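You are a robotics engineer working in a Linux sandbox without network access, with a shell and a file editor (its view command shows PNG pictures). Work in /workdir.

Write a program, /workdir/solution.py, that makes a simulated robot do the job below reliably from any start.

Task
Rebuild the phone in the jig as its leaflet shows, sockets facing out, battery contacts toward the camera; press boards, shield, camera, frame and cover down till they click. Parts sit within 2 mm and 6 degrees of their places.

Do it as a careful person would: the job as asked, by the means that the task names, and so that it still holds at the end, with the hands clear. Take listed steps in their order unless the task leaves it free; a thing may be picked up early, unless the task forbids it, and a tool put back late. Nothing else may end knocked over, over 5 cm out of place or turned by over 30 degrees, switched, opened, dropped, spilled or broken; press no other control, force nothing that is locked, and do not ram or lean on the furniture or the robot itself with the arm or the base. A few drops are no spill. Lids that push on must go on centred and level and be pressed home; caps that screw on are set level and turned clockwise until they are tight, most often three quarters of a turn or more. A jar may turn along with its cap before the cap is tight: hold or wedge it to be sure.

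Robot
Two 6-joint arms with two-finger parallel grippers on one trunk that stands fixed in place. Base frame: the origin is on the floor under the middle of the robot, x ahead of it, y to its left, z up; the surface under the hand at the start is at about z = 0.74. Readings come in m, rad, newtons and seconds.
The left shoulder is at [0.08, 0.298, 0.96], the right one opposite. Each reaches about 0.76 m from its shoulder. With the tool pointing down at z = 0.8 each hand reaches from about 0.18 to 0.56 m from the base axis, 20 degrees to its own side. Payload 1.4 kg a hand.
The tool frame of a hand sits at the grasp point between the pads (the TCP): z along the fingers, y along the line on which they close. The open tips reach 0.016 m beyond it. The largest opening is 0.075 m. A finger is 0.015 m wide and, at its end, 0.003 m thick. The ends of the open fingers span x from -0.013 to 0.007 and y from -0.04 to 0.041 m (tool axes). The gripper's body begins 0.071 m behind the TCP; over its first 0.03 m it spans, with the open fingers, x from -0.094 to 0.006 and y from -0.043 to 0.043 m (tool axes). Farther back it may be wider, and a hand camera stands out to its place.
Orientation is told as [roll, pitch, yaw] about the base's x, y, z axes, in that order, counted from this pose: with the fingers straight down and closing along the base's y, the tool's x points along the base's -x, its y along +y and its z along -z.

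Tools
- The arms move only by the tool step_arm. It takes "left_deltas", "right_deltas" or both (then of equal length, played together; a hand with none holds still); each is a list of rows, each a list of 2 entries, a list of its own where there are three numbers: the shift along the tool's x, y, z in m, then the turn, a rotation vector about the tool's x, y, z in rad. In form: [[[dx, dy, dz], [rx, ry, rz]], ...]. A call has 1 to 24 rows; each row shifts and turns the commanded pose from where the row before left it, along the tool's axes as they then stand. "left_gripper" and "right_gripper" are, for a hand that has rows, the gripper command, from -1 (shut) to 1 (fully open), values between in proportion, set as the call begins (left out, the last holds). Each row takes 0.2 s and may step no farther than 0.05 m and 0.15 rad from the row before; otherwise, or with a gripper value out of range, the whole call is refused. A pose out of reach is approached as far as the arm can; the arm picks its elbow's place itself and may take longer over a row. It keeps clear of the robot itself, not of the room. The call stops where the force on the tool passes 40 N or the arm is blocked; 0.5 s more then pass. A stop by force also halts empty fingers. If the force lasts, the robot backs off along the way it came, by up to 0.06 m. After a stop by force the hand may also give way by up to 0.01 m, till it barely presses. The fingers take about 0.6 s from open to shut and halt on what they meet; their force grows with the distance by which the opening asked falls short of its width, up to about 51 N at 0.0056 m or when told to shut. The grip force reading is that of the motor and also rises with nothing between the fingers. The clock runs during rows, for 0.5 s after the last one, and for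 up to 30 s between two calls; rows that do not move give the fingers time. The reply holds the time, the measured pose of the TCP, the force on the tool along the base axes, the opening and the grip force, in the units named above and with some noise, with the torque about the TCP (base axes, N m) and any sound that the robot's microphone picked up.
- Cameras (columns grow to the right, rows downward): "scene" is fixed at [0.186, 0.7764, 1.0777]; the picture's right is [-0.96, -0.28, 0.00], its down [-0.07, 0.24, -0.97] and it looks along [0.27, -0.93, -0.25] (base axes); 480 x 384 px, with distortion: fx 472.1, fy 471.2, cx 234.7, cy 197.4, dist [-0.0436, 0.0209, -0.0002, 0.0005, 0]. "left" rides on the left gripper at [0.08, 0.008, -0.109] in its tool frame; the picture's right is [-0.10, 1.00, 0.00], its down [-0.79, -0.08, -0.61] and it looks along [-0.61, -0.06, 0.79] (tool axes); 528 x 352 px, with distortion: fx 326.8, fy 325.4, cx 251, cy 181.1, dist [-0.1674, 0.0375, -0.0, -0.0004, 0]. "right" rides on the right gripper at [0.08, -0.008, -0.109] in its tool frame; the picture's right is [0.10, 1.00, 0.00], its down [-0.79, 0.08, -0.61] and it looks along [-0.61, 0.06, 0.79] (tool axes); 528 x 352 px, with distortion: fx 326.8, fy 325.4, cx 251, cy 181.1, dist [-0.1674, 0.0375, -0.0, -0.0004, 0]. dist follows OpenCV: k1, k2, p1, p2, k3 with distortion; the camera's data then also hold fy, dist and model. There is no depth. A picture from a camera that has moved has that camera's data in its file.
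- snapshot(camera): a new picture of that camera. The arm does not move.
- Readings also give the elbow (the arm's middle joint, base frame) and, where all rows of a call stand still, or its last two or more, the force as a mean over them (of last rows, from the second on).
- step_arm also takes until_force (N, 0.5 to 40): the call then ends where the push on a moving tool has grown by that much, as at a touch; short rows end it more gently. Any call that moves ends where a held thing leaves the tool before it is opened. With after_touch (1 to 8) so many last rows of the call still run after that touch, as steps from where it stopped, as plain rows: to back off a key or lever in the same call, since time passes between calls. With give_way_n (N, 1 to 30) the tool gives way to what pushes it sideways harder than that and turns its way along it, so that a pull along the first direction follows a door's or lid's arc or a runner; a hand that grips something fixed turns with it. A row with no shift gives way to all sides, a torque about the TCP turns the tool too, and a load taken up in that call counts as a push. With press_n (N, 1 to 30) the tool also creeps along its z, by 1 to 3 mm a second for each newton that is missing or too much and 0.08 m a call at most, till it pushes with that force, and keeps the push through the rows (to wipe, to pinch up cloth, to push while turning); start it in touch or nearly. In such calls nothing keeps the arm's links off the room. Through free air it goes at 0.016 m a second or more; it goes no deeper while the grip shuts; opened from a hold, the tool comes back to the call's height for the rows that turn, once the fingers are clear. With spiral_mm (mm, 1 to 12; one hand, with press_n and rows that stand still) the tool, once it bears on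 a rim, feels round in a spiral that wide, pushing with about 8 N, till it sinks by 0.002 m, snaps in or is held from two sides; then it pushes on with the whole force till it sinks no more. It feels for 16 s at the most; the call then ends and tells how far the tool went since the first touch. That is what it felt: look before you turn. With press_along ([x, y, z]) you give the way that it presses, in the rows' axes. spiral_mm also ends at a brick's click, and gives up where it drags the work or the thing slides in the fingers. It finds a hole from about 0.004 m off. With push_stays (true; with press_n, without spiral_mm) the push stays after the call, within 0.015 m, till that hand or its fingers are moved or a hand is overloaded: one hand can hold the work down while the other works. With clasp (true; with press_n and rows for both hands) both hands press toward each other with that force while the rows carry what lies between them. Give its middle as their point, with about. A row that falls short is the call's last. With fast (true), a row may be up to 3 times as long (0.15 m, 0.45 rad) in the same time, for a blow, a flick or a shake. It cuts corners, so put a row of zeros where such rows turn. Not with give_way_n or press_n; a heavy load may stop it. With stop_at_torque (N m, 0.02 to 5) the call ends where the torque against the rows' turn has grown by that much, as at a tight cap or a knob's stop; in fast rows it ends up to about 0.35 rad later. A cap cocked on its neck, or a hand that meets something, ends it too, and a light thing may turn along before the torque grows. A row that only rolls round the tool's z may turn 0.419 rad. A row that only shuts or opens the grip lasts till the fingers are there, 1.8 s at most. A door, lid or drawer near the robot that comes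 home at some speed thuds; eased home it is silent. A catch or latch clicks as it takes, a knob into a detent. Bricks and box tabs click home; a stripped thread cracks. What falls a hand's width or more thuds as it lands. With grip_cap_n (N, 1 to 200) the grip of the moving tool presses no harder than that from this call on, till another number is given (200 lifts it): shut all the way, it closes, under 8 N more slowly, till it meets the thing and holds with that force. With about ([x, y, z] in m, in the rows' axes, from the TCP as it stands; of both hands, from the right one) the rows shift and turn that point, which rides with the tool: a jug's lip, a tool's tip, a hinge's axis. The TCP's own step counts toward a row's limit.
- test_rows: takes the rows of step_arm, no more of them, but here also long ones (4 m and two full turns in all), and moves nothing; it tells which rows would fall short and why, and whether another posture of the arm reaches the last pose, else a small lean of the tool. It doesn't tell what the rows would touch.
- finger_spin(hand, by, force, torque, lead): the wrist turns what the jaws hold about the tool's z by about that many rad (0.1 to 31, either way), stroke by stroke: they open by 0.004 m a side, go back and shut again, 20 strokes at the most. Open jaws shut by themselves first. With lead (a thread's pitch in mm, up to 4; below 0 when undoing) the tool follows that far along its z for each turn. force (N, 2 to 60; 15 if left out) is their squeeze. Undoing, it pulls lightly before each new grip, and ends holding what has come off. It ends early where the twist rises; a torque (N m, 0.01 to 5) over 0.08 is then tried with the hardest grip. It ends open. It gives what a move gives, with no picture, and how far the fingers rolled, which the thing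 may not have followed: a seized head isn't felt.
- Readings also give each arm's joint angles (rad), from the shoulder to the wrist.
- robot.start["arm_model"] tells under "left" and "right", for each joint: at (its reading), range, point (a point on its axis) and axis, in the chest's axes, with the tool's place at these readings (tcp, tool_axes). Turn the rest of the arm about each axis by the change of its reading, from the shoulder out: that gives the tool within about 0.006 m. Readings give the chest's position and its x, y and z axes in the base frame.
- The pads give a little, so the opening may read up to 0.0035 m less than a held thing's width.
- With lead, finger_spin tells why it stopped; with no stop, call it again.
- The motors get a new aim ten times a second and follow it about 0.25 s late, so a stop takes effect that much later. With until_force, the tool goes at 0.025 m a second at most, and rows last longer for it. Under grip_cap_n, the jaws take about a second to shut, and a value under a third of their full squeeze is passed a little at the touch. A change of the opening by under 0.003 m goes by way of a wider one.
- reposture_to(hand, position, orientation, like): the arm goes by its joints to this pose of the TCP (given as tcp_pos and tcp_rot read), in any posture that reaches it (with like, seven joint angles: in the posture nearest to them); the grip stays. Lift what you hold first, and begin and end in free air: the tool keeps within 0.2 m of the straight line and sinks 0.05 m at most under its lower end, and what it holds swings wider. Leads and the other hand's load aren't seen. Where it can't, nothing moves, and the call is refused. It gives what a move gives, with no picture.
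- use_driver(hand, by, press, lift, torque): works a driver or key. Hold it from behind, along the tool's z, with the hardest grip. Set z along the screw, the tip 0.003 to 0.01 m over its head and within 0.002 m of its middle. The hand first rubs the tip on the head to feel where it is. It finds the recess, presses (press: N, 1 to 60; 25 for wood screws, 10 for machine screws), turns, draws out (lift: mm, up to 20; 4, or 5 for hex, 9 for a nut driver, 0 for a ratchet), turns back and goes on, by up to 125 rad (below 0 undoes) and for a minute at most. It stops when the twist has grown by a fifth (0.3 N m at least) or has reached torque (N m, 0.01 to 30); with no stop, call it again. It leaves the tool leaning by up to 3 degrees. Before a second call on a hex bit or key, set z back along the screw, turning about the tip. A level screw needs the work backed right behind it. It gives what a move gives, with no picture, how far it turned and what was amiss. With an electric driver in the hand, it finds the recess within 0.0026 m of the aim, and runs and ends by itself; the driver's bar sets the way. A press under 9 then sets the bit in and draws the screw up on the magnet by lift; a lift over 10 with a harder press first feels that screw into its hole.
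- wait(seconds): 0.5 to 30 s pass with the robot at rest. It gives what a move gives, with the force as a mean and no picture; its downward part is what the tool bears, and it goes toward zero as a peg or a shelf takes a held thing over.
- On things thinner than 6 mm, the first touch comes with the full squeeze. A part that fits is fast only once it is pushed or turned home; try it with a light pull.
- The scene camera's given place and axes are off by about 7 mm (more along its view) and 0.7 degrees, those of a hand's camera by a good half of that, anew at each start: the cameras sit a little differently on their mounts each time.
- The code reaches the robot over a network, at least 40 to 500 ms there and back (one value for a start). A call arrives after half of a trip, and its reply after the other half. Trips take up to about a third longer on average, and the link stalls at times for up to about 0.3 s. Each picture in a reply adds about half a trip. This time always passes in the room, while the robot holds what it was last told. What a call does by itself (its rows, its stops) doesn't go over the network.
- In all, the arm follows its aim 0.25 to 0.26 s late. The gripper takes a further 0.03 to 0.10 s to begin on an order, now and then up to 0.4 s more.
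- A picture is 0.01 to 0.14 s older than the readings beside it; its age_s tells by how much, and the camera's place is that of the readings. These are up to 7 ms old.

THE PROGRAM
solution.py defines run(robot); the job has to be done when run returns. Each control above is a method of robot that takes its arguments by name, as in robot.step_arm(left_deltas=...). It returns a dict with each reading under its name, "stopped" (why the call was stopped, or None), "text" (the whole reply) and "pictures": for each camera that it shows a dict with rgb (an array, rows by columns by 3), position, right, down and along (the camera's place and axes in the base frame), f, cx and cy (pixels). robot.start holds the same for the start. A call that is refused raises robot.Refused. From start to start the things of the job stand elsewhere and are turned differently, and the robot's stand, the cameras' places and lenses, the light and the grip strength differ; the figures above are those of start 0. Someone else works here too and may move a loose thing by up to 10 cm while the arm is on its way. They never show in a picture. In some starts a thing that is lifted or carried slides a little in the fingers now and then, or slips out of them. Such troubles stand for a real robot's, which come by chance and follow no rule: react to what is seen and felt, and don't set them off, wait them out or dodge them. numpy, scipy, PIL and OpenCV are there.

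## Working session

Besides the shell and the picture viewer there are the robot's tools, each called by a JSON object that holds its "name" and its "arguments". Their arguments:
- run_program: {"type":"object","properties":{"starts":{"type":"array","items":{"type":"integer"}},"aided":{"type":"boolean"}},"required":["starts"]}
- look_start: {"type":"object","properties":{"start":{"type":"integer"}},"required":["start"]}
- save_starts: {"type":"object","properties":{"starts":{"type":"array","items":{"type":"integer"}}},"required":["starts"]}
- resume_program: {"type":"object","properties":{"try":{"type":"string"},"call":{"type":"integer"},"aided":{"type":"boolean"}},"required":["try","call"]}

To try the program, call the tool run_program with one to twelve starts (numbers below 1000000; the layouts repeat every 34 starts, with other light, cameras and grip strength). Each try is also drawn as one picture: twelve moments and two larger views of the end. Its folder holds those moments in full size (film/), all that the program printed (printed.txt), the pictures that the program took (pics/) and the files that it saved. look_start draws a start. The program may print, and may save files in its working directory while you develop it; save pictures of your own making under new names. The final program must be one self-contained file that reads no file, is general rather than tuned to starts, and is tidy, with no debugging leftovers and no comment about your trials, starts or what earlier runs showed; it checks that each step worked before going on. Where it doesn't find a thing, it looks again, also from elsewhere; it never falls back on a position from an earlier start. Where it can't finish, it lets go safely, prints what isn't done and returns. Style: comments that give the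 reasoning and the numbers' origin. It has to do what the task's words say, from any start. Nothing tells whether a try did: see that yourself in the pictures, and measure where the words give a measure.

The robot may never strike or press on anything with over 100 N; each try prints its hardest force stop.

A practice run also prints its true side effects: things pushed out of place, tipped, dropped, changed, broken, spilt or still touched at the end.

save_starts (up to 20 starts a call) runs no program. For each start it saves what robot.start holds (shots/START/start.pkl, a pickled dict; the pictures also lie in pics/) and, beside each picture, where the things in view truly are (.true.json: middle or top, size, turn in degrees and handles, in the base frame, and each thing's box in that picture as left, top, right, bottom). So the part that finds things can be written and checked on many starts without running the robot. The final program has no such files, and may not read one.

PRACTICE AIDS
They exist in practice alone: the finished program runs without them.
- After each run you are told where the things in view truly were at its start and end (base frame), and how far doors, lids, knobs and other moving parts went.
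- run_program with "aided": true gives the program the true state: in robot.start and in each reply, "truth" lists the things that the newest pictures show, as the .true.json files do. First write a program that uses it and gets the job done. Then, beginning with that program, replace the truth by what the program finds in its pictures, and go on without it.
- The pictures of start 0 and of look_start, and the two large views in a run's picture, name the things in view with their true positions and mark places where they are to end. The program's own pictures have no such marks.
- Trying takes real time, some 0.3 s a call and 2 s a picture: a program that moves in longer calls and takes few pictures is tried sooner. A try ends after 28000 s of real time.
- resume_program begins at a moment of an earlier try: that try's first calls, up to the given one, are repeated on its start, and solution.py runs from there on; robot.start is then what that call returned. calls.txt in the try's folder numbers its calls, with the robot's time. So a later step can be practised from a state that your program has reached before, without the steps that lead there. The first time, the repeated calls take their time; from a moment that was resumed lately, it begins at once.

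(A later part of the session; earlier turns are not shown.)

```bash
cd /workdir; cat src/e_bench.py
```

```text
# ---------------------------------------------------------------------------------------------
# The bench: what stands where.

REACH = (250, 775, -525, 525)       # the stretch of the table in which the arms can work


class Part(Thing):
    """A part of the phone, and how it is handled.

    home:   where it lies on its board
    seat:   where it belongs, on the chassis
    hold:   x and y of the middle of what the fingers take it by
    widths: its width there along x and along y; None where the fingers have no room
    tips:   the least and the most height of the fingertips over its underside
    rim:    the height, over its seat, of the wall that it goes into or over
    press:  where it is pressed till it clicks; None if it only lies in its pocket
    """

    def __init__(self, name, solids, home, seat, widths, tips, rim, hold=(0, 0), press=None):
        super().__init__(name, solids)
        self.home, self.seat, self.widths, self.tips = home, pose(seat), widths, tips
        self.rim, self.hold, self.press = rim, hold, press
        self.half = np.abs(self.corners[:, :2]).max(0)
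        # A lid is hooked over the phone's far end and then shut, so it is steered by its far edge; the others by their middle.
        self.lid = self.half[1] > 50
        self.lead = pose([0, self.half[1] * self.lid, 0])
        self.site, self.clicked = None, False

    def entry(self, height, beyond=0.0, slant=1.0):
        """Its pose on the way in, from its seat. A lid may lie beyond that, with its near end up by a share of 0.1 rad."""
        return pose([0, beyond * self.lid, height]) @ self.lead @ pose(axes=turn([-0.1 * slant * self.lid, 0, 0])) @ inverse(self.lead)


class Site:
    """The jig or a board, standing level on the mat, with the things that go with it."""

    def __init__(self, base, foot, layout):
        self.base, self.foot, self.layout = base, foot, layout
        self.parts = list(layout)
        self.fix = None

    @property
    def things(self):
        return [self.base] + self.parts

    def receive(self, part):
        part.site, part.carried = self, False
        self.parts.append(part)

    def give_up(self, part):
        part.site = None
        self.parts.remove(part)


def make_parts():
    """In the leaflet's order."""
    return [
        Part("logic board", logic_shape(), pose((-46, 39.5, 14)), (0, 9, 4), (15.8, 13.9), (0.5, 2.3), 0.4, (13, 14.6), (0, 14.6, 1)),
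        Part("shield", shield_shape(), pose((34, 56, 12)), (-11, 23.6, 5), (20.3, 16.3), (0.1, 1.6), 1.6, press=(0, 0, 2.7)),
        Part("camera", camera_shape(), pose((-8, -14, 14)), (0.2, 46.2, 3.1), (11.8, 11.8), (1.7, 3.3), 1.8, press=(0, 0, 7.2)),
        Part("buzzer", buzzer_shape(), pose((40, -14, 14)), (17.1, 46.5, 4), (10.7, 10.7), (0.7, 2.3), 0.9),
        Part("earphone socket", earphone_shape(), pose((-56, -14, 14)), (-17.15, 46.6, 3.1), (8.8, 13.8), (1.3, 3), 1.8),
        Part("port board", port_shape(), pose((-42, -60, 14)), (-10.5, -48, 3.1), (8.6, 12), (1.1, 2.6), 1.8, (0.5, 0), (0.5, 0, 4.3)),
        Part("speaker", speaker_shape(), pose((22, -60, 14)), (14.1, -48, 3.1), (16.8, 12.1), (1.3, 3), 2.0),
        Part("frame", frame_shape(), pose((-46, 27, 11)), (0, 0, 2), (59.1, None), (-1.2, 2), 2.4, (0, -28), (0, 14, 7.45)),
        Part("battery", battery_shape(), pose((0, -76, 14), yaw=90), (-4.65, -15.5, 3.1), (39.4, 45.6), (2.2, 3.8), 6.35),
        Part("cover", cover_shape(), pose((46, 25, 12)), (0, 0, 6.4), (58.8, None), (0.2, 2.2), 3.1, (0, -28), (0, 0, 4.3)),
    ]


class Bench:
    AT_REST = spread((0.7, 0.7, 0.05), (0.1, 0.1, 1.5))     # a part on its post, or the chassis in the jig
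    WANDER = spread((0.15, 0.15, 0.01), (0.02, 0.02, 0.2))  # added for each picture, as their errors are alike
    NUDGED = spread((4, 4, 0.5), (1, 1, 8))
    SLID = spread(2.5, 5)
    WANDER_IN_HAND = spread(0.08, 0.05)

    def __init__(self, robot):
        self.sounds = []
        self.arms = [Arm(robot, side, self.sounds) for side in ("left", "right")]
        self.built = {}         # the parts in the phone, with their poses on the chassis
        self.parts = make_parts()
        self.chassis = Thing("chassis", chassis_shape())
        self.jig = Site(Thing("jig", jig_shape()), TABLE + 24, {self.chassis: np.eye(4)})
        self.boards = [Site(Thing("white board", white_board_shape()), TABLE, {part: part.home for part in self.parts[:7]}),
                       Site(Thing("grey board", grey_board_shape()), TABLE, {part: part.home for part in self.parts[7:]})]
        self.sites = [self.jig] + self.boards
        for site in self.sites:
            for thing in site.parts:
                thing.site = site

    def build_in(self, part):
        self.jig.give_up(part)
        self.built[part] = inverse(self.chassis.pose) @ part.pose
        self.rebuild()

    def single_out(self, part):
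        part.pose = self.chassis.pose @ self.built.pop(part)
        self.jig.receive(part)
        self.rebuild()

    def rebuild(self):
        """What is in the phone moves with the chassis, so it is seen as one thing with it."""
        self.chassis.reshape(chassis_shape() + [solid.placed(at) for part, at in self.built.items() for solid in part.solids])

    def park(self, arm):
        side = 1 if arm.side == "left" else -1
        tool = pose([230, 340 * side, 1000], tool_axes(0, 0))
        if np.linalg.norm(arm.tool[:3, 3] - tool[:3, 3]) > 60:
            arm.travel(tool)

    def take_turn(self, arm):
        for other in self.arms:
            if other is not arm:
                self.park(other)

    def overlook(self, arm, point, distance=270, heading=0):
        """Takes the camera to where it has that point in the part of its picture that the fingers leave free."""
        self.take_turn(arm)
        ray = np.array([0, -0.25, 1]) / np.hypot(0.25, 1)
        for tilt in range(0, 46, 5):
            tool = pose(axes=tool_axes(heading, tilt))
            camera = tool @ arm.mount
            sight = camera[:3, :3] @ ray
            tool[:3, 3] = point - camera[:3, 3] - sight * max(distance, (point[2] - camera[2, 3] - CRUISE) / sight[2])
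            if arm.linkage.reaches(tool):
                arm.travel(tool, None if arm.held else 75)
                return True
        return False

    def seek(self, arm, site, picture):
        """Looks for a site all over a picture; gives the view that fits, or None."""
        camera = picture.pose
        hiding = [thing for thing in (arm.fingers, arm.held) if thing]
        known = site.fix is not None
        offsets = {thing: inverse(site.base.pose) @ thing.pose if known else site.layout[thing] for thing in site.parts}
        offsets[site.base] = np.eye(4)
        solids = [solid.placed(offsets[thing]) for thing in site.things for solid in thing.solids]

        def matches(limits, yaws, count):
            plan = Plan(picture, camera, [(thing, thing.pose) for thing in hiding], limits, TABLE + 12, 3.5)
            return plan.matches(solids, site.foot, yaws, 175, count=count)

        places = matches(REACH, range(0, 360, 10), 4)
        if known:
            places += matches(span(150, 150, *site.base.pose[:2, 3]), yaw_of(site.base.pose) + np.array([-8, 0, 8]), 1)
        best = None
        for at in places:
            copies = [copy.copy(thing) for thing in site.things]
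            for thing, twin in zip(site.things, copies):
                twin.pose, twin.spread = at @ offsets[thing], self.AT_REST * (thing is not site.base)
            # The match has fixed the direction to the site. Its distance and slant are as poor as the readings.
            ray, camera_spread = at[:3, 3] - camera[:3, 3], spread(4, (2.5, 2.5, 4))
            camera_spread[:3, :3] += 0.04 ** 2 * np.outer(ray, ray)
            view = best_view(picture, camera, at[:3, 3], camera_spread, copies, hiding, restarts=1)
            if best is None or view.merit > best.merit:
                best = view
        if best is None or best.merit < 100 or best.support(*best.traced) < 0.55:
            return None
        return best

    def sight(self, arm, site, picture):
        """Finds a site anew, and fixes its pose if it had none or has been moved."""
        view = self.seek(arm, site, picture)
        if view is None:
            return False
        seen_from = inverse(view.poses[0]) @ view.camera
        if site.fix is not None:
            camera, camera_spread = arm.camera(site, 1)
            miss = twist_between(camera @ inverse(arm.mount), site.base.pose @ seen_from @ inverse(arm.mount))
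            if miss @ np.linalg.solve(camera_spread + spread(2, 0.5), miss) > 30:
                site.fix = None
        if site.fix is None:
            site.fix, site.base.pose = object(), view.poses[0]
            believed = arm.camera(site, 1)[0] @ inverse(seen_from)
            site.base.pose = pose([*believed[:2, 3], site.foot], yaw=yaw_of(believed))
        for thing, twin, at in zip(site.parts, view.traced[1:], view.poses[1:]):
            thing.pose, thing.spread = site.base.pose @ inverse(view.poses[0]) @ at, self.AT_REST
        true_tool = site.base.pose @ seen_from @ inverse(arm.mount)
        arm.error.learn(arm.joints, site, twist_between(arm.tool, true_tool), spread(1.5, 0.4))
        return True

    def survey(self):
        """Sweeps the mat within reach, each arm its own half, till the jig and both boards are found."""
        left, right = self.arms
        for arm, x, y in [(left, 520, 150), (right, 540, -150), (left, 580, 0), (right, 520, -300), (left, 500, 300),
                          (right, 620, 30), (left, 420, 100), (right, 420, -100), (left, 650, 200), (right, 650, -200)]:
            if all(site.fix for site in self.sites):
                return
            if self.overlook(arm, np.array([x, y, TABLE]), 360):
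                picture = arm.picture()
                for site in self.sites:
                    if site.fix is None:
                        self.sight(arm, site, picture)
        missing = [site.base.name for site in self.sites if site.fix is None]
        if missing:
            raise Trouble("not found: " + ", ".join(missing))

    def acquaint(self, arm, site):
        """An arm that has not seen a site yet is off by too much for the edges alone."""
        if not any(sample["fix"] is site.fix for sample in arm.error.samples):
            self.resight(arm, site)

    def resight(self, arm, site):
        for distance, heading in ((290, 0), (380, 0), (320, 30), (320, -30)):
            if self.overlook(arm, site.base.pose[:3, 3], distance, heading) and self.sight(arm, site, arm.picture()):
                return
        raise Trouble(f"the {site.base.name} is not to be seen")

    def look(self, arm, site):
        """Takes a picture and brings the camera's pose and those of the things in it up to date."""
        picture = arm.picture()
        carried = [thing for thing in (arm.fingers, arm.held) if thing]
        for thing in site.parts:
            thing.spread = thing.spread + self.WANDER
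        for thing in carried:
            thing.spread = thing.spread + self.WANDER_IN_HAND
        camera, camera_spread = arm.camera(site, 1)
        unsure = np.trace(camera_spread[:3, :3]) > 3 ** 2
        view = best_view(picture, camera, arm.tool[:3, 3], 2 * camera_spread, site.things + carried, good=0.55, restarts=5 * unsure)
        doubtful = [thing for thing, count in zip(view.traced, view.sought)
                    if isinstance(thing, Part) and count > 10 and view.support(thing) < 0.3]
        for thing in doubtful:
            before, thing.spread = thing.spread, self.SLID if thing.carried else self.NUDGED
            second = best_view(picture, view.camera, arm.tool[:3, 3], 2 * camera_spread, view.traced, good=1, restarts=2)
            if second.support(thing) > max(0.4, view.support(thing) + 0.1):
                view = second
            else:
                thing.spread = before
        # A right fit finds 0.35 to 0.8 of the edges, a wrong one up to 0.35. Less will do if it is close to what was expected.
        if view.support(*site.things) > (0.3 if np.sum(view.unknowns[0] ** 2) < 6 else 0.42):
            arm.error.learn(arm.joints, site, twist_between(arm.tool, view.camera @ inverse(arm.mount)), 0.5 * view.spread_of(),
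                            arm.pushing)
            carried += site.parts
        for thing in carried:
            if view.support(thing) > 0.3:
                thing.pose, thing.spread = view.pose_of(thing), view.spread_of(thing)
        return view

    def weigh(self, part, views, guess, guess_spread):
        """Fits a part in the phone to several views, from a guess of its pose on the chassis. Gives merit, pose and spread."""
        merit = 0
        for view in views:
            others = [copy.copy(thing) for thing in view.traced]
            for twin, at in zip(others, view.poses):
                twin.pose = at
            twin, chassis = others.pop(view.traced.index(part)), view.pose_of(self.chassis)
            twin.pose, twin.spread = chassis @ guess, guess_spread
            fit = View(view.picture, view.camera, chassis[:3, 3], spread(0, 0), [twin], others)
            merit, guess, guess_spread = merit + fit.merit, inverse(chassis) @ fit.poses[0], fit.spread_of(twin) + self.WANDER
        return merit, guess, guess_spread

    def nearest_site(self, point):
        return min(self.sites, key=lambda site: np.linalg.norm(site.base.pose[:2, 3] - point[:2]))

    def spot(self, arm, part, view):
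        """Seeks a part all over a picture, lying on whatever is there. Gives the view that fits, or None."""
        picture, camera = view.picture, view.camera
        others = [thing for site in self.sites for thing in site.things if thing is not part]
        placed = [(thing, inverse(camera) @ thing.pose) for thing in others]
        cell = max(0.7, part.half.max() / 16)
        plan = Plan(picture, camera, [(arm.fingers, arm.fingers.pose)], span(170, 170, *(camera @ [0, 0, 230, 1])[:2]),
                    TABLE + 6 + part.height, cell)
        best = None
        for ground in (MAT_COLOUR, (165, 165, 162), (70, 72, 75)):
            for at in plan.matches(part.solids, TABLE + 6, range(0, 360, 15), 120, ground, 5):
                # It rests on the first thing that lies behind it in the picture, or else on the mat.
                ray = raised(at, part.height / 2)[:3, 3] - camera[:3, 3]
                inward = ray @ camera[:3, :3]
                foot = max(TABLE, camera[2, 3] + ray[2] * cast(inward[None, :2] / inward[2], placed)[0][0] / inward[2])
                twin = copy.copy(part)
                twin.pose = pose(camera[:3, 3] + ray * (foot + part.height / 2 - camera[2, 3]) / ray[2] - [0, 0, part.height / 2], at[:3, :3])
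                twin.spread = spread((2, 2, 1), (3, 3, 8))
                fit = View(picture, camera, at[:3, 3], spread(0, 0), [twin], others + [arm.fingers])
                if fit.support(twin) > 0.55 and (best is None or fit.merit > best.merit):
                    best = fit
        return best

    def search(self, part, point):
        """Looks for a part round the point where it was last, from ever farther around."""
        for x, y in [(0, 0), (0, 0), (-70, 0), (0, 90), (0, -90), (70, 0), (-80, 130), (-80, -130), (60, 170), (60, -170), (-170, 0)]:
            target = np.array([point[0] + x, point[1] + y, TABLE + 6])
            site = self.nearest_site(target)
            for arm in sorted(self.arms, key=lambda arm: np.linalg.norm(arm.linkage.points[0] - target)):
                self.acquaint(arm, site)
                if self.overlook(arm, target, 230):
                    fit = self.spot(arm, part, self.look(arm, site))
                    if fit is not None:
                        part.pose, part.spread = fit.poses[0], fit.spread_of(fit.traced[0]) + self.AT_REST
                        site.receive(part)
                        return
                    break
        raise Trouble(f"the {part.name} is not to be found")
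```

```bash
cd /workdir; sed -n 1,290p src/f_job.py
```

```text
# ---------------------------------------------------------------------------------------------
# The job.

class Grasp:
    """Which arm takes a part, and how: the hand's pose in the part's axes."""

    def __init__(self, arm, part, heading, tilt):
        self.arm, self.part, self.heading = arm, part, heading
        self.width = part.widths[heading // 90 % 2]
        self.hand = pose(axes=tool_axes(90 + heading, tilt))
        self.tip = np.r_[part.hold, np.mean(part.tips)]
        self.hand[:3, 3] = self.tip - self.hand[:3, :3] @ TIP


def levelled(at):
    return pose(at[:3, 3], yaw=yaw_of(at))


class Job:
    SQUEEZE = 3.0       # mm by which the opening asked falls short of a part's width: about 25 N
    IN_JIG = spread((0.9, 0.9, 0.15), (0.2, 0.15, 0.6))     # the phone has 1.3 mm of play there
    BEYOND = 3.5        # mm by which a lid starts beyond the phone, where the round corners leave it room sideways
    FIRM = 3.5          # N upward at which something bears the hand; the joints' friction alone reads up to 2.5

    def __init__(self, robot):
        self.bench = Bench(robot)
        self.jig, self.chassis = self.bench.jig, self.bench.chassis
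        self.grasp = None       # the last one taken
        self.popped = 0         # how many parts have popped out and not clicked in again
        self.tampings = 3       # how often the buzzer may still be levelled

    # Places

    def seat(self, part):
        """The shield goes on the logic board, the battery and the cover into and onto the frame, as these truly sit."""
        bearer = {"shield": "logic board", "battery": "frame", "cover": "frame"}.get(part.name)
        for other, at in self.bench.built.items():
            if other.name == bearer:
                return self.chassis.pose @ pose([*at[:2, 3], other.seat[2, 3]], yaw=yaw_of(at)) @ inverse(other.seat) @ part.seat
        return self.chassis.pose @ part.seat

    def offset(self, part):
        """A part's pose from its seat."""
        return inverse(self.seat(part)) @ (self.grasp.arm.camera(self.jig)[0] @ part.pose if part.carried else part.pose)

    def miss(self, part, goal):
        """The twist (mm and degrees) that the part's lead lacks of a pose given from the seat."""
        return DEGREES * twist_between(self.offset(part) @ part.lead, goal @ part.lead)

    def tips_on(self, part):
        """Where the fingertips are on the held part."""
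        return apply(inverse(part.pose) @ self.grasp.arm.fingers.pose, TIP)

    # Taking a part

    def plan(self, part, goals, site, headings):
        """The best grasp that reaches a part where it lies and at those goals, or None.

        An upright hand sees best and a bent elbow moves most finely. Past a tilt of 50 degrees
        the hand's camera would come down on the table.
        """
        options = []
        for arm, heading in itertools.product(self.bench.arms, headings):
            for tilt in range(20, 51, 5) if part.widths[heading // 90 % 2] else []:
                grasp, elbow = Grasp(arm, part, heading, tilt), 1.0
                for at, where in [(levelled(part.pose), part.site)] + [(goal, site) for goal in goals]:
                    tool = arm.tool_for(at @ grasp.hand, where)
                    if not arm.linkage.reaches(tool):
                        break
                    elbow = min(elbow, arm.linkage.solve(tool)[0][2])
                else:
                    options.append((tilt + abs(heading) / 10 + 40 * (1 - elbow) + 150 * max(0, 0.78 - elbow), grasp))
        return min(options, key=lambda option: option[0])[1] if options else None

    def fetch(self, part):
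        """Takes a part so that it can go into the phone; failing that, first lays it down better turned."""
        seat = self.seat(part)
        headings = (0, -90, 90) if part.name == "battery" else (0,)
        grasp = self.plan(part, [seat, seat @ part.entry(0)], self.jig, headings)
        if grasp:
            return self.pick(grasp)
        board, place = self.resting_place(part)
        for angle in sorted(range(-150, 151, 30), key=abs):
            goal = pose(place[:3, 3], yaw=yaw_of(seat) + angle)
            grasp = self.plan(part, [goal], board, (0, -90, 90, 180))
            if grasp:
                self.pick(grasp)
                return self.set_down(part, goal @ grasp.hand, board)
        raise Trouble(f"the {part.name} is out of reach")

    def resting_place(self, part):
        """A large part has its posts. A small one is safer on the free patch amid the white board."""
        board = next(board for board in self.bench.boards if part in board.layout)
        return board, board.base.pose @ (part.home if part.half.max() > 15 else pose((10, 20, 5.6)))

    def look_at(self, arm, part):
        """Looks at a part that is to be taken. If it is not where it was, it counts as lost."""
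        site = part.site
        for again in (False, True):
            view = self.bench.look(arm, site)
            if view.support(*site.things) < 0.42 and not again:
                self.bench.resight(arm, site)
                raise Trouble(f"the {site.base.name} was not where it had been")
            if view.support(part) > 0.35:
                return
        site.give_up(part)
        raise Trouble(f"the {part.name} is not where it was")

    def pick(self, grasp):
        bench, arm, part, site = self.bench, grasp.arm, grasp.part, grasp.part.site
        self.grasp = grasp
        bench.take_turn(arm)
        bench.acquaint(arm, site)
        # In the phone, and round the logic board's can, the fingers have only 2.5 mm a side.
        gap = grasp.width + (4 if site is self.jig and part.half.max() < 15 else 4.5 if part.hold[0] > 5 else 8)
        low, high = part.tips
        wide = grasp.width > 30
        window = np.array([1, 3 if wide else 1.1 if part.half.max() < 8 else 1.6, 0.35 * (high - low), 1.5, 0.6 if wide else 1.2, 1.5])

        def target(height):
            return arm.tool_for(raised(levelled(part.pose) @ grasp.hand, height), site)

        def tips():
            return levelled(part.pose) @ pose(grasp.tip, yaw=grasp.heading)

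        def tips_within(margin):
            return (np.abs(apply(inverse(tips()) @ arm.hand(site), TIP)) < window[:3] * margin).all()

        arm.travel(target(45), gap)
        self.look_at(arm, part)
        arm.shift(target(13))
        arm.creep(target(7), tips(), (1.5, 2, 2, 2, 2, 2))
        self.look_at(arm, part)
        for _ in range(8):
            arm.creep(target(0), tips(), window)
            self.look_at(arm, part)
            if not tips_within([1.6, 1.3, 1.3]):
                continue
            arm.grip(grasp.width - self.SQUEEZE)
            # Closing may slide the part; in the phone it may also right it.
            part.spread = spread((1, 1, 0.5), (4, 4, 3)) if site is self.jig else spread((1, 1, 0.12), (1, 1, 2))
            bench.look(arm, site)
            if self.holds() and tips_within([2, 2, 1.6]):
                break
            arm.grip(gap)
            part.spread = part.spread + spread((1, 1, 0.1), (1, 1, 2))
        else:
            raise Trouble(f"no good hold of the {part.name}")
        site.give_up(part)
        part.pose, part.carried, arm.held = inverse(arm.camera(site)[0]) @ part.pose, True, part
        part.spread = part.spread + spread(0.15, 0.7)
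        arm.lift(35)

    def holds(self):
        """The pads give by about 1 mm on a part; on nothing the jaws come to the opening asked."""
        return -0.7 * self.SQUEEZE < self.grasp.arm.gap - self.grasp.width < 1.5

    def let_go(self, part, site):
        """A loose part is first relieved of the push. One that has clicked would be prised out again by that."""
        arm = self.grasp.arm
        if arm.pushing and not self.clicked(part):
            arm.relax()
        part.pose, arm.held = arm.camera(site)[0] @ part.pose, None
        part.spread = spread((1, 1, 0.7), (4, 4, 3))
        site.receive(part)
        arm.relax(self.grasp.width + (3.5 if part.half.max() < 15 else 6))
        arm.lift(35)

    def set_down(self, part, hand, board):
        """Lays the held part down, with the hand turned as in that pose."""
        arm, bench = self.grasp.arm, self.bench
        place = self.resting_place(part)[1]

        def target(height):
            at = hand @ inverse(arm.fingers.pose) @ part.pose
            lowest = min(apply(at, part.corners)[:, 2].min(), apply(hand, TIP)[2])
            return arm.tool_for(pose([*(place[:2, 3] - at[:2, 3]), place[2, 3] - lowest + height]) @ hand, board)

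        bench.acquaint(arm, board)
        arm.travel(target(45))
        bench.look(arm, board)
        arm.shift(target(13))
        for height in (6, 0.5):
            arm.creep(target(height), place, (1.5, 1.5, 1, 2, 2, 2))
            bench.look(arm, board)
        self.let_go(part, board)
        part.pose = pose([*part.pose[:2, 3], place[2, 3]], yaw=yaw_of(part.pose))
        part.spread = spread((2, 2, 0.1), (0.5, 0.5, 5))

    def lay_aside(self, part):
        board, place = self.resting_place(part)
        self.set_down(part, pose(place[:3, 3], yaw=yaw_of(self.seat(part))) @ self.grasp.hand, board)

    # Putting it in

    def jolt(self):
        """When touched, the phone may shift in the jig; it is never far from its middle."""
        if self.grasp.part.name == "frame":
            return      # the little that the frame leaves in view of the chassis would only mislead
        chassis, base = self.chassis, self.jig.base.pose
        chassis.pose = base @ from_twist(0.85 * to_twist(inverse(base) @ chassis.pose))
        chassis.spread = 0.72 * chassis.spread + 0.28 * self.IN_JIG

    def look_in(self, arm):
        part = arm.held
        if arm.pushing:
            self.jolt()
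        if arm.pushing and part:
            # What is pushed on may swivel between the pads.
            axis = (inverse(part.pose) @ arm.fingers.pose)[:3, 1]
            swivel = np.radians(1.5) * np.r_[np.cross(self.tips_on(part), axis), axis]
            part.spread = part.spread + np.outer(swivel, swivel)
        view = self.bench.look(arm, self.jig)
        if part and not self.holds():
            raise Trouble(f"the {part.name} has left the fingers")
        return view

    def clicked(self, part):
        """Whether the part in work has snapped in. Which part a pop comes from is not to be heard, so pops are counted."""
        while self.bench.sounds:
            sound = self.bench.sounds.pop(0)
            if sound == "snap" and part.press and not part.clicked:
                part.clicked = True
            else:
                self.popped = max(0, self.popped + (sound == "pop") - (sound == "snap"))
        return part.clicked

    @staticmethod
    def window(part):
        """How closely a part is steered: the pockets' bevelled rims take it in from about 0.6 mm off."""
        return np.r_[0.6, 0.9 if part.lid else 0.6, 1.5, 1.2, np.minimum(1.5, np.degrees(0.4 / part.half))]

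    def hover(self, arm, part):
        """Brings the part to 3 mm over the rim. Gives False if it has slid too far in the fingers."""
        def target(height):
            hand = self.seat(part) @ part.entry(height, self.BEYOND) @ inverse(part.pose) @ arm.fingers.pose
            return arm.tool_for(hand, self.jig)

        def well_held():
            slid = DEGREES * to_twist(inverse(part.pose) @ arm.fingers.pose @ inverse(self.grasp.hand))
            return (self.tips_on(part)[2] > part.tips[0] - 1 and np.abs(slid[3:]).max() < 12
                    and arm.linkage.reaches(pose([-12, 0, 0]) @ target(0)))

        self.bench.acquaint(arm, self.jig)
        if not well_held():
            return False
        arm.travel(target(45))
        self.look_in(arm)
        if not well_held():
            return False
        arm.shift(target(part.rim + 14))
        arm.creep(target(part.rim + 8), self.seat(part) @ part.lead, (1.5, 2, 2, 2, 2, 2))
        self.look_in(arm)
        window = self.window(part) * [1.3, 1.6, 1.3, 1, 1, 1]
        for _ in range(5):
            if not well_held():
                return False
            arm.creep(target(part.rim + 2.5), self.seat(part) @ part.lead, window)
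            self.look_in(arm)
            if self.clicked(part) or (np.abs(self.miss(part, part.entry(part.rim + 2.5, self.BEYOND))) < 1.5 * window).all():
                return True
        raise Trouble(f"the {part.name} does not come to rest over its place")

    def steer(self, arm, part, goal, steps, firm=FIRM, shutting=False):
        """Steers the held part toward a pose and looks. It goes down only by about 1 mm a step, and only till something bears it."""
        arm.expect_touch()
        window = self.window(part) * [0.6, 0.6, 0.3, 0.7, 1, 1]
        lead = pose([*part.hold, 0]) if shutting else part.lead
        for _ in range(steps):
            miss, borne = DEGREES * twist_between(self.offset(part) @ lead, goal @ lead), arm.force[2]
            miss[3] *= not shutting
            # A reading below 0 tells that the joints' friction has to be turned round first, at about 0.3 N a mm.
            miss[2] = np.clip(miss[2], 1.5 * min(borne, 0) - 1.3, 0)
            if borne > firm:
                miss[2:5] = [borne > firm + 2, 0, 0]
            if self.clicked(part) or (np.abs(miss) < window).all():
                break
            arm.step(miss, self.seat(part) @ lead, window)
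        if not self.clicked(part):
            self.look_in(arm)

    def rub_in(self, arm, part):
        """Rubs the level part over the rim till it has sunk into its pocket, or as far as the fingers let it."""
        sunk = max(0.45, 0.4 * part.rim, part.rim - self.tips_on(part)[2] + 0.4)
        for turns in range(14):
            at = self.offset(part)[:3, 3]
            aside = np.abs(at[:2]).max()
            if self.clicked(part) or at[2] < sunk and aside < 0.6 + 0.3 * (part.rim - at[2]) + 0.03 * turns:
                return
```

```bash
cd /workdir; sed -n 290,530p src/f_job.py
```

```text
                return
            if aside > 5:
                break
            depth = 1.5 if aside < 0.8 else 0.4
            self.steer(arm, part, pose([0, 0, min(at[2], part.rim) - depth]), 5, self.FIRM + 0.2 * turns)
        raise Trouble(f"the {part.name} does not go in")

    def hook_on(self, arm, part):
        """Lowers a lid's far wall behind the phone and draws it back, so that the round corners centre it. Then shuts it."""
        self.steer(arm, part, part.entry(part.rim - 2, self.BEYOND), 14)
        for turns in range(7):
            x, y, z = -self.miss(part, np.eye(4))[:3]
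            low = z < part.rim - 0.6
            if self.clicked(part) or y < 0.7 and abs(x) < 0.55 + 0.1 * turns and (low or turns > 2):
                break
            if y < -2.5 or abs(x) > 4 or turns == 6:
                raise Trouble(f"the {part.name} does not go on")
            # A wall that is not yet below the rim would pass over it, so it is only brought near.
            self.steer(arm, part, part.entry(part.rim - 2, -1.6 if low else 0.8), 6, self.FIRM + 0.4 * turns)
        # The hand does not turn for this: with its far edge borne, the lid swivels between the pads.
        for height in (4, 0.5, -1):
            self.steer(arm, part, pose([0, -1.5, height]), 7, shutting=True)

    def push(self, arm, sideways, down):
        arm.bear(self.chassis.pose[:3, :3] @ [*sideways, -down])

    def tamp(self, arm, part, under):
        """Presses on another part with the level underside of the held one. Gives False if that has slid in the fingers."""
        seat, rim = part.seat, part.rim
        part.seat, part.rim = raised(under.seat, under.height), 0.7
        try:
            if not self.hover(arm, part):
                return False
            for _ in range(4):
                self.steer(arm, part, pose([0, 0, -1.5]), 5)
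                if arm.force[2] > self.FIRM or self.offset(part)[2, 3] < 0:
                    break
            self.push(arm, (0, 0), 3)
            arm.lift(35)
            return True
        finally:
            part.seat, part.rim = seat, rim

    def level_buzzer(self, arm, part):
        """The buzzer's ring is tapered, and holds it at whatever slant the opening fingers leave it: up to 8 degrees."""
        buzzer = next(other for other in self.bench.parts if other.name == "buzzer")
        while self.tampings and self.tamp(arm, part, buzzer):
            self.tampings -= 1
            self.bench.single_out(buzzer)
            try:
                self.inspect(arm, buzzer)
                self.tampings *= lean_of(self.offset(buzzer)) > 3
            finally:
                self.bench.build_in(buzzer)

    def insert(self, part):
        arm = self.grasp.arm
        if part.name == "earphone socket":
            self.level_buzzer(arm, part)
        if not self.hover(arm, part):
            return self.lay_aside(part)
        (self.hook_on if part.lid else self.rub_in)(arm, part)
        # It is pressed while the fingers still keep it from turning.
        for force in (1.5, 3, 5, 8):
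            if part.press and not self.clicked(part):
                self.push(arm, (0, 0), force)
        self.let_go(part, self.jig)
        self.inspect(arm, part)

    # Checking and mending

    def inspect(self, arm, part):
        """Measures a part in the phone from two sides; from one alone, farther and higher look alike."""
        self.jolt()
        self.jolt()
        part.pose, part.spread = self.seat(part), spread((1, 1, 0.7), (4, 4, 3))
        point, views = self.seat(part)[:3, 3], []
        inward = -35 if arm.side == "left" else 35
        for distance, heading in ((150, 0), (150, inward), (200, inward / 2), (200, -inward / 2)):
            if len(views) < 2 and self.bench.overlook(arm, point, distance + part.half[1], heading):
                view = self.bench.look(arm, self.jig)
                views += [view] * int(view.support(self.jig.base, self.chassis) > 0.42 and view.support(part) > 0.3)
        if self.clicked(part) and not self.popped:
            return
        if not views:
            self.jig.give_up(part)
            raise Trouble(f"the {part.name} is not in its place")

        # With one side on the rim a part's top is off by only 2 or 3 px, so each way of lying is tried by itself.
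        seat = inverse(self.chassis.pose) @ self.seat(part)
        rocks = part.name == "buzzer"       # about its middle, by 0.115 rad, till its edge meets the floor
        merit, at, at_spread = self.bench.weigh(part, views, seat, spread((0.5, 0.5, 0.15), (1, 1, 2)))
        fits = [(merit + (-2 if rocks else 3), at, at_spread)]
        if not rocks or np.linalg.norm(self.offset(part)[:3, 3]) > 1:
            fits.append(self.bench.weigh(part, views, inverse(self.chassis.pose) @ part.pose, spread(0.3, 1)))
        for angle in np.radians(range(0, 360, 45)):
            way = np.array([np.cos(angle), np.sin(angle), 0])
            slope = 0.115 if rocks else part.rim / (2 * np.hypot(*(way[:2] * part.half)))
            guess = seat @ pose((way + [0, 0, part.rim / 2]) * (not rocks), turn(slope * np.cross(way, [0, 0, 1])))
            fits.append(self.bench.weigh(part, views, guess, spread((0.4, 0.4, 0.2), 0.7) if rocks else spread((0.7, 0.7, 0.2), (2, 2, 5))))
        _, at, part.spread = max(fits, key=lambda fit: fit[0])
        part.pose = self.chassis.pose @ at

    def within(self, part, shift, height):
        """The task allows 2 mm and 6 degrees; a quarter of that is left for the error of measuring."""
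        miss = DEGREES * to_twist(self.offset(part))
        lean = min(4, np.degrees(1.2 / part.half.max()) + 0.5) * height
        turned = abs(miss[5])
        if part.name == "buzzer":       # it is round, and is levelled afterwards
            lean, turned = 9 * height, 0
        return np.hypot(*miss[:2]) < shift + part.lid and miss[2] < height and np.hypot(*miss[3:5]) < lean and turned < 4.5 * height

    def touch(self, part, aside=(0, 0)):
        """Sets the shut fingertips on a part in the phone. Gives the arm."""
        at = self.chassis.pose @ self.bench.built[part] if part in self.bench.built else part.pose
        point = apply(at, part.press or (*aside, part.height))
        for tilt, arm in itertools.product(range(20, 51, 5), self.bench.arms):
            hand = pose(axes=tool_axes(90 + yaw_of(self.chassis.pose), tilt))
            hand[:3, 3] = point - hand[:3, :3] @ TIP
            if arm.linkage.reaches(pose([15, 0, 0]) @ arm.tool_for(hand, self.jig)):
                break
        else:
            raise Trouble(f"the {part.name} is out of reach")
        self.bench.take_turn(arm)
        self.bench.acquaint(arm, self.jig)
        arm.travel(arm.tool_for(raised(hand, 45), self.jig), 0)
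        self.look_in(arm)
        arm.shift(arm.tool_for(raised(hand, 13), self.jig))
        for height, window in ((6, 1.5), (2.5, 1), (0.6, 1)):
            arm.creep(arm.tool_for(raised(hand, height), self.jig), pose(point), (window, window, window, 3, 3, 3))
            if height > 1:
                self.look_in(arm)
        return arm

    def nudge(self, part):
        """Rubs a part toward its seat with the fingertips, and presses it down; a loose one on its higher side."""
        away = self.offset(part)
        arm = self.touch(part, 0.45 * part.half * away[2, :2] / max(np.linalg.norm(away[2, :2]), 0.05))
        way = -(away[:2, 3] - part.height * away[:2, 2])
        way /= max(np.linalg.norm(way), 0.5)
        steps = [(0, 2.5), (1.5, 2.5), (2.5, 3), (3, 3.5), (0, 4.5)] + [(0, force) for force in (6, 9, 13) if part.press]
        for sideways, force in steps:
            if not self.clicked(part):
                self.push(arm, sideways * way, force)
        arm.lift(35)
        self.inspect(arm, part)

    def refasten(self, part):
        """After a pop, presses the parts that can be reached, the nearest first, till as many have clicked again."""
        fastened = [other for other in self.bench.built if other.press]
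        lids = [other for other in fastened if other.lid]
        if lids:
            fastened = [other for other in fastened if other.seat[2, 3] + other.height > lids[-1].seat[2, 3] + lids[-1].height - 0.1]
        for other in sorted(fastened, key=lambda other: np.linalg.norm(other.seat[:2, 3] - part.seat[:2, 3])):
            if self.popped:
                arm, before = self.touch(other), self.popped
                for force in (3, 5, 8, 11):
                    if self.popped == before:
                        self.push(arm, (0, 0), force)
                        self.clicked(other)
                arm.lift(35)

    def recover(self, part):
        """Gets the hands clear after a step has failed. A part that has left the fingers counts as lost."""
        for arm in self.bench.arms:
            if arm.held and not self.holds():
                part.pose, part.carried, arm.held = arm.camera(self.jig)[0] @ part.pose, False, None
            if arm.held and self.clicked(part):
                self.let_go(part, self.jig)
            elif arm.tool[2, 3] < CRUISE - 20:
                arm.lift(35)

    def done(self, part):
        """A part clicks only in its place, so a click counts for more than a measurement."""
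        if part.press:
            return self.clicked(part) and self.within(part, 3, 2.5)
        return self.within(part, 1.5, 1)

    def install(self, part):
        """Works on a part till it is seen in its place, and has clicked if it is to."""
        nudged = failed = False
        for _ in range(14):
            try:
                if failed:
                    failed = False
                    self.recover(part)
                elif part in self.bench.built:
                    return self.refasten(part)
                elif part.carried:
                    nudged = False
                    self.insert(part)
                elif part.site is None:
                    self.bench.search(part, part.pose[:3, 3])
                elif part.site is not self.jig:
                    self.fetch(part)
                elif self.done(part):
                    if part.name == "frame":
                        self.chassis.pose = levelled(part.pose) @ inverse(part.seat)
                    self.bench.build_in(part)
                elif part.clicked and self.popped:
                    part.clicked, self.popped = False, self.popped - 1
                elif self.within(part, 3, 3.5) and not part.clicked and not nudged:
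                    nudged = True
                    self.nudge(part)
                else:
                    self.fetch(part)
            except Trouble as trouble:
                print(trouble)
                failed = True
        raise Trouble(f"the {part.name} does not get into its place")

    def withdraw(self):
        """Lays down what is still held, and takes both hands away."""
        for arm in self.bench.arms:
            try:
                if arm.held:
                    self.lay_aside(arm.held)
                self.bench.park(arm)
            except Trouble as trouble:
                print(trouble)


def run(robot):
    job = Job(robot)
    try:
        job.bench.survey()
        for part in job.bench.parts:
            job.install(part)
    except Trouble as trouble:
        print(trouble)
    job.withdraw()
    missing = [part.name for part in job.bench.parts if part not in job.bench.built]
    print("Not in the phone: " + ", ".join(missing) if missing else "The phone is rebuilt.")
```

```bash
cd /workdir; cat src/d_arm.py
```

```text
# ---------------------------------------------------------------------------------------------
# Moving. "Tool" is the TCP as it is read, "hand" is where the fingers truly are.

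TABLE = 740.0
CRUISE = 825.0          # height of the TCP between places: 45 mm under the tips is left above the finished phone
DOWN = np.diag([-1.0, 1.0, -1.0])
# Between the tips' corners on the camera's side, the lowest ones when tilted. They touch 1.4 mm beyond their visible end.
TIP = np.array([6.5, 0.0, 17.4])


class Trouble(Exception):
    """A step did not work; it may work from a new look."""


def tool_axes(heading, tilt):
    """Fingers that close level and lean from straight down toward that heading (degrees)."""
    return turn([0, 0, np.radians(heading)]) @ turn([0, -np.radians(tilt), 0]) @ DOWN


def line(start, end, step=40.0):
    """Poses from start to end, within the 50 mm and 0.15 rad that a row may take."""
    twist = twist_between(start, end)
    count = int(max(1, np.ceil(np.linalg.norm(twist[:3]) / step), np.ceil(np.linalg.norm(twist[3:]) / 0.13)))
    return [moved(start, twist * (i + 1) / count) for i in range(count)]


class Linkage:
    """An arm's joints, as robot.start tells them."""

    def __init__(self, start, side):
        model = start["arm_model"][side]
        chest = pose(1000 * np.array(start["chest position"]), np.array(start["chest axes"]).T)
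        self.used = [i for i, (low, high) in enumerate(model["range"]) if high > low]
        self.rest, self.range = np.array(model["at"])[self.used], np.array(model["range"])[self.used]
        self.points = apply(chest, 1000 * np.array(model["point"])[self.used])
        axes = np.array(model["axis"])[self.used] @ chest[:3, :3].T
        self.axes = axes / np.linalg.norm(axes, axis=1, keepdims=True)
        self.tool = chest @ pose(1000 * np.array(model["tcp"]), Rotation.from_matrix(np.array(model["tool_axes"]).T).as_matrix())

    def forward(self, joints):
        """The tool's pose, and its twist for each joint's turn."""
        chain, points, axes = np.eye(4), [], []
        for point, axis, angle in zip(self.points, self.axes, joints - self.rest):
            points.append(apply(chain, point))
            axes.append(chain[:3, :3] @ axis)
            rotation = turn(axis * angle)
            chain = chain @ pose(point - rotation @ point, rotation)
        tool = chain @ self.tool
        return tool, np.vstack([np.cross(axes, tool[:3, 3] - np.array(points)).T, np.transpose(axes)])

    def solve(self, tool, joints=None):
        """The joints that come nearest to that pose, and by how much they miss it (mm, with 200 mm to a rad)."""
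        joints, weights = self.rest if joints is None else joints, np.repeat([1, 200], 3)
        for _ in range(25):
            reached, jacobian = self.forward(joints)
            miss, jacobian = weights * twist_between(reached, tool), weights[:, None] * jacobian
            if np.linalg.norm(miss) < 0.05:
                break
            step = np.linalg.solve(jacobian.T @ jacobian + 10 * np.eye(6), jacobian.T @ miss)
            joints = np.clip(joints + step / max(1, np.abs(step).max() / 0.4), *self.range.T)
        return joints, np.linalg.norm(miss)

    def reaches(self, tool):
        """With room for the command to lead the tool. With its elbow bent by under 0.7 rad the arm does not keep still."""
        joints, miss = self.solve(tool)
        return miss < 0.3 and joints[2] > 0.6 and (np.abs(joints[:, None] - self.range) > 0.06).all()


class ReadingError:
    """The twist about the TCP that takes the camera from where it is read to where it is.

    It is a Gaussian process over the pictures so far. Its parts: offsets of the joints (the stated
    2 to 6 degrees), the camera's mount, a sag that changes smoothly with posture, a drift from
    picture to picture, the links' bending while the hand pushes (0.4 mm a newton), and the error in
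    the first fix of the site that is looked at.
    """

    JOINTS, MOUNT, SITE = 0.028, spread(4, 0.4), spread((12, 12, 0.3), (0.05, 0.05, 2))
    SAG, NEAR_SAG, DRIFT, BENDING = spread(2.5, 0.4), spread(0.5, 0.1), spread(0.4, 0.06), spread(0.8, 0.2)

    def __init__(self, linkage, mount):
        self.linkage, self.mount = linkage, mount
        self.samples, self.errors, self.noises = [], [], []
        self.inverse_kernel, self.kernel = np.zeros((0, 0)), np.zeros((0, 0))

    def sample(self, joints, site, age, pushing):
        tool, jacobian = self.linkage.forward(joints)
        pivot = pose(-tool[:3, 3])
        return dict(joints=joints, time=len(self.samples) - 1 + age, fix=site.fix, pushing=pushing,
                    arm=np.hstack([self.JOINTS * jacobian, adjoint(pivot @ tool @ self.mount) @ np.sqrt(self.MOUNT)]),
                    site=adjoint(pivot @ site.base.pose) @ np.sqrt(self.SITE))

    def covariance(self, a, b):
        apart = np.sum((a["joints"] - b["joints"]) ** 2)
        return (a["arm"] @ b["arm"].T + (a["fix"] is b["fix"]) * a["site"] @ b["site"].T
                + self.SAG * np.exp(-apart / (2 * 0.7 ** 2)) + self.NEAR_SAG * np.exp(-apart / (2 * 0.15 ** 2))
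                + self.DRIFT * 0.5 ** abs(a["time"] - b["time"])
                + self.BENDING * a["pushing"] * b["pushing"] * 0.8 ** abs(a["time"] - b["time"]))

    def with_samples(self, sample):
        return np.hstack([np.zeros((6, 0))] + [self.covariance(sample, other) for other in self.samples])

    def learn(self, joints, site, error, noise, pushing=False):
        sample = self.sample(joints, site, 1, pushing)
        cross = self.with_samples(sample)
        self.kernel = np.block([[self.kernel, cross.T], [cross, self.covariance(sample, sample) + noise]])
        self.inverse_kernel = np.linalg.inv(self.kernel)
        self.samples.append(sample)
        self.errors.extend(error)

    def predict(self, joints, site, age=0, pushing=False):
        """The error and its spread; age counts the pictures since the last one."""
        sample = self.sample(joints, site, age, pushing)
        cross = self.with_samples(sample)
        gain = cross @ self.inverse_kernel
        return gain @ np.array(self.errors), self.covariance(sample, sample) - gain @ cross.T


class Arm:
    STIFFNESS = 1000 * np.array([80, 80, 80, 12, 10, 10])       # N mm a rad, from the force read at known leads
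    PLAY = 0.0055       # rad by which the first joint's motor turns before the arm follows; no weight takes that up

    def __init__(self, robot, side, sounds):
        self.robot, self.side, self.sounds = robot, side, sounds
        self.linkage = Linkage(robot.start, side)
        self.slack, self.swing = 0.0, self.linkage.rest[0]
        self.read(robot.start)
        self.command, self.held = self.tool, None
        self.sag, self.load = None, np.zeros(3)         # while in touch: the command's lead before, and the push since
        picture = Picture(robot.start["pictures"][side])
        self.mount = inverse(self.tool) @ picture.pose
        self.error = ReadingError(self.linkage, self.mount)

        # The fingers' place before the camera is found from their own edges, as that of a carried thing.
        self.fingers = Thing("fingers", fingers_shape(self.gap))
        self.fingers.pose, self.fingers.carried = inverse(self.mount) @ pose([0, 0, -2]), True
        self.fingers.spread = spread((4, 3, 5), 0.4)
        view = best_view(picture, picture.pose, self.tool[:3, 3], spread(0, 0), [self.fingers], good=0.7)
        self.fingers.pose, self.fingers.spread = view.pose_of(self.fingers), view.spread_of(self.fingers)

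    def read(self, reply):
        side = self.side
        axes = Rotation.from_euler("xyz", reply[side + "_tcp_rot"]).as_matrix() @ DOWN
        tool = pose(1000 * np.array(reply[side + "_tcp_pos"]), axes)
        # The joints' own readings are rounded to 0.5 mm at the tips; the tool's is finer.
        self.joints = self.linkage.solve(tool, np.array(reply[side + "_joint angles"])[self.linkage.used])[0]
        self.slack = np.clip(self.slack + self.swing - self.joints[0], -self.PLAY / 2, self.PLAY / 2)
        self.swing = self.joints[0]
        self.tool = moved(tool, self.slack * self.linkage.forward(self.joints)[1][:, 0])
        self.gap, self.force = 1000 * reply[side + "_finger_gap"], np.array(reply[side + "_force"])
        self.listen(reply)

    def listen(self, reply):
        for heard in re.findall("heard: (.*)", reply.get("text", "")):
            self.sounds.extend(re.findall("[a-z]+", heard))

    def picture(self):
        # Shut on nothing, the pads give way by about 1 mm each while the gap reads 0.
        self.fingers.reshape(fingers_shape(self.gap if self.gap > 0.2 else -2))
        reply = self.robot.snapshot(camera=self.side)
        self.listen(reply)
        return Picture(reply["pictures"][self.side])

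    @property
    def pushing(self):
        return self.sag is not None

    def camera(self, site, age=0):
        """Where the camera truly is, and the spread of that about the TCP."""
        error, error_spread = self.error.predict(self.joints, site, age, self.pushing)
        return moved(self.tool, error) @ self.mount, error_spread

    def hand(self, site):
        return self.camera(site)[0] @ self.fingers.pose

    def tool_for(self, hand, site):
        """The reading at which the hand will truly have that pose."""
        true_tool = tool = hand @ inverse(self.mount @ self.fingers.pose)
        joints = None
        for _ in range(2):
            joints = self.linkage.solve(tool, joints)[0]
            tool = moved(true_tool, -self.error.predict(joints, site)[0])
        return tool

    def command_turned(self, change):
        joints = self.linkage.solve(self.command, self.joints)[0]
        return self.linkage.forward(joints + change)[0] @ inverse(self.linkage.forward(joints)[0]) @ self.command

    def move(self, poses, gap=None):
        """Commands those poses in turn. After a stop the command is the reading."""
        options = {} if gap is None else {self.side + "_gripper": float(np.clip(gap / 37.5 - 1, -1, 1))}
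        for first in range(0, len(poses), 24):
            rows, before = [], self.command
            for target in poses[first:first + 24]:
                twist, self.command = to_twist(inverse(self.command) @ target), target
                rows.append([(twist[:3] / 1000).tolist(), twist[3:].tolist()])
            try:
                reply = self.robot.step_arm(**{self.side + "_deltas": rows}, **options)
            except self.robot.Refused as refusal:
                self.command = before
                raise Trouble(refusal) from None
            self.read(reply)
            if reply["stopped"]:
                self.command, self.sag, self.load = self.tool, None, np.zeros(3)
                raise Trouble(reply["stopped"])

    def grip(self, gap):
        self.move([self.command] * 2, gap)

    def travel(self, tool, gap=None):
        """Straight up to the cruising height, then by the joints to a place at or above it."""
        start = raised(self.command, max(0, CRUISE - self.command[2, 3]))
        tool = raised(tool, max(0, CRUISE - tool[2, 3]))
        first, last = self.linkage.solve(start, self.joints)[0], self.linkage.solve(tool)[0]
        poses = line(self.command, start, 15)
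        count = int(np.ceil(np.abs(last - first).max() / 0.085))
        for share in np.linspace(0, 1, count + 1)[1:]:
            between = self.linkage.forward(first + share * (last - first))[0]
            poses += line(poses[-1], raised(between, max(0, CRUISE - between[2, 3])), 45)
        self.move(poses, gap)

    def shift(self, tool, step=8):
        """Moves the command by what the reading lacks of that pose, so that the sag stays allowed for."""
        self.move(line(self.command, moved(self.command, twist_between(self.tool, tool)), step))

    def step(self, miss, frame, window):
        """Adds most of a missing twist (mm and degrees, in that frame) to the command.

        The joints stick and then jump by 1 to 3 mm at the tips, so they are turned as little as will
        do. The window tells how much each entry of the twist matters.
        """
        slopes = adjoint(inverse(frame) @ pose(self.tool[:3, 3])) @ self.linkage.forward(self.joints)[1]
        slopes *= (DEGREES / window)[:, None]
        change = np.linalg.solve(slopes.T @ slopes + np.diag(0.03 * (slopes ** 2).sum(0)), slopes.T @ (miss / window))
        self.move(line(self.command, self.command_turned(0.8 * change), 5))

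    def creep(self, tool, frame, window):
        """Steps toward a reading till it is missed by less than the window, or till something is heard."""
        heard = len(self.sounds)
        for _ in range(10):
            miss = DEGREES * to_twist(inverse(frame) @ tool @ inverse(self.tool) @ frame)
            if (np.abs(miss) < window).all() or len(self.sounds) > heard:
                return
            self.step(miss, frame, np.array(window))

    def expect_touch(self):
        if not self.pushing:
            self.sag = twist_between(self.tool, self.command)

    def bear(self, force):
        """Has the fingertips push with that much more force (N) than before the first call.

        Merely lowering the command would bend the soft wrist and let the tips slide off. So each
        joint's command leads by its share of the torque, divided by its stiffness.
        """
        self.expect_touch()
        tool, jacobian = self.linkage.forward(self.joints)
        change, self.load = force - self.load, np.array(force, float)
        torque = jacobian.T @ np.r_[change, np.cross(tool[:3, :3] @ TIP, change)]
        target = self.command_turned(torque / self.STIFFNESS)
        self.move(line(self.command, target, 6) + [target])

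    def relax(self, gap=None):
        """Ends a push: the command leads the reading as it did in free air."""
        target = moved(self.tool, self.sag) if self.pushing else self.command
        self.sag, self.load = None, np.zeros(3)
        self.move(line(self.command, target, 15) + [target], gap)

    def lift(self, height):
        """Rises from among the parts. The shoulder has the most friction; it goes first, or the tips would swing out."""
        if self.pushing:
            self.relax()
        first = self.command_turned([0, -0.03, 0, 0, 0, 0])
        self.move([first] + line(first, raised(self.command, height + 10), 10))
```

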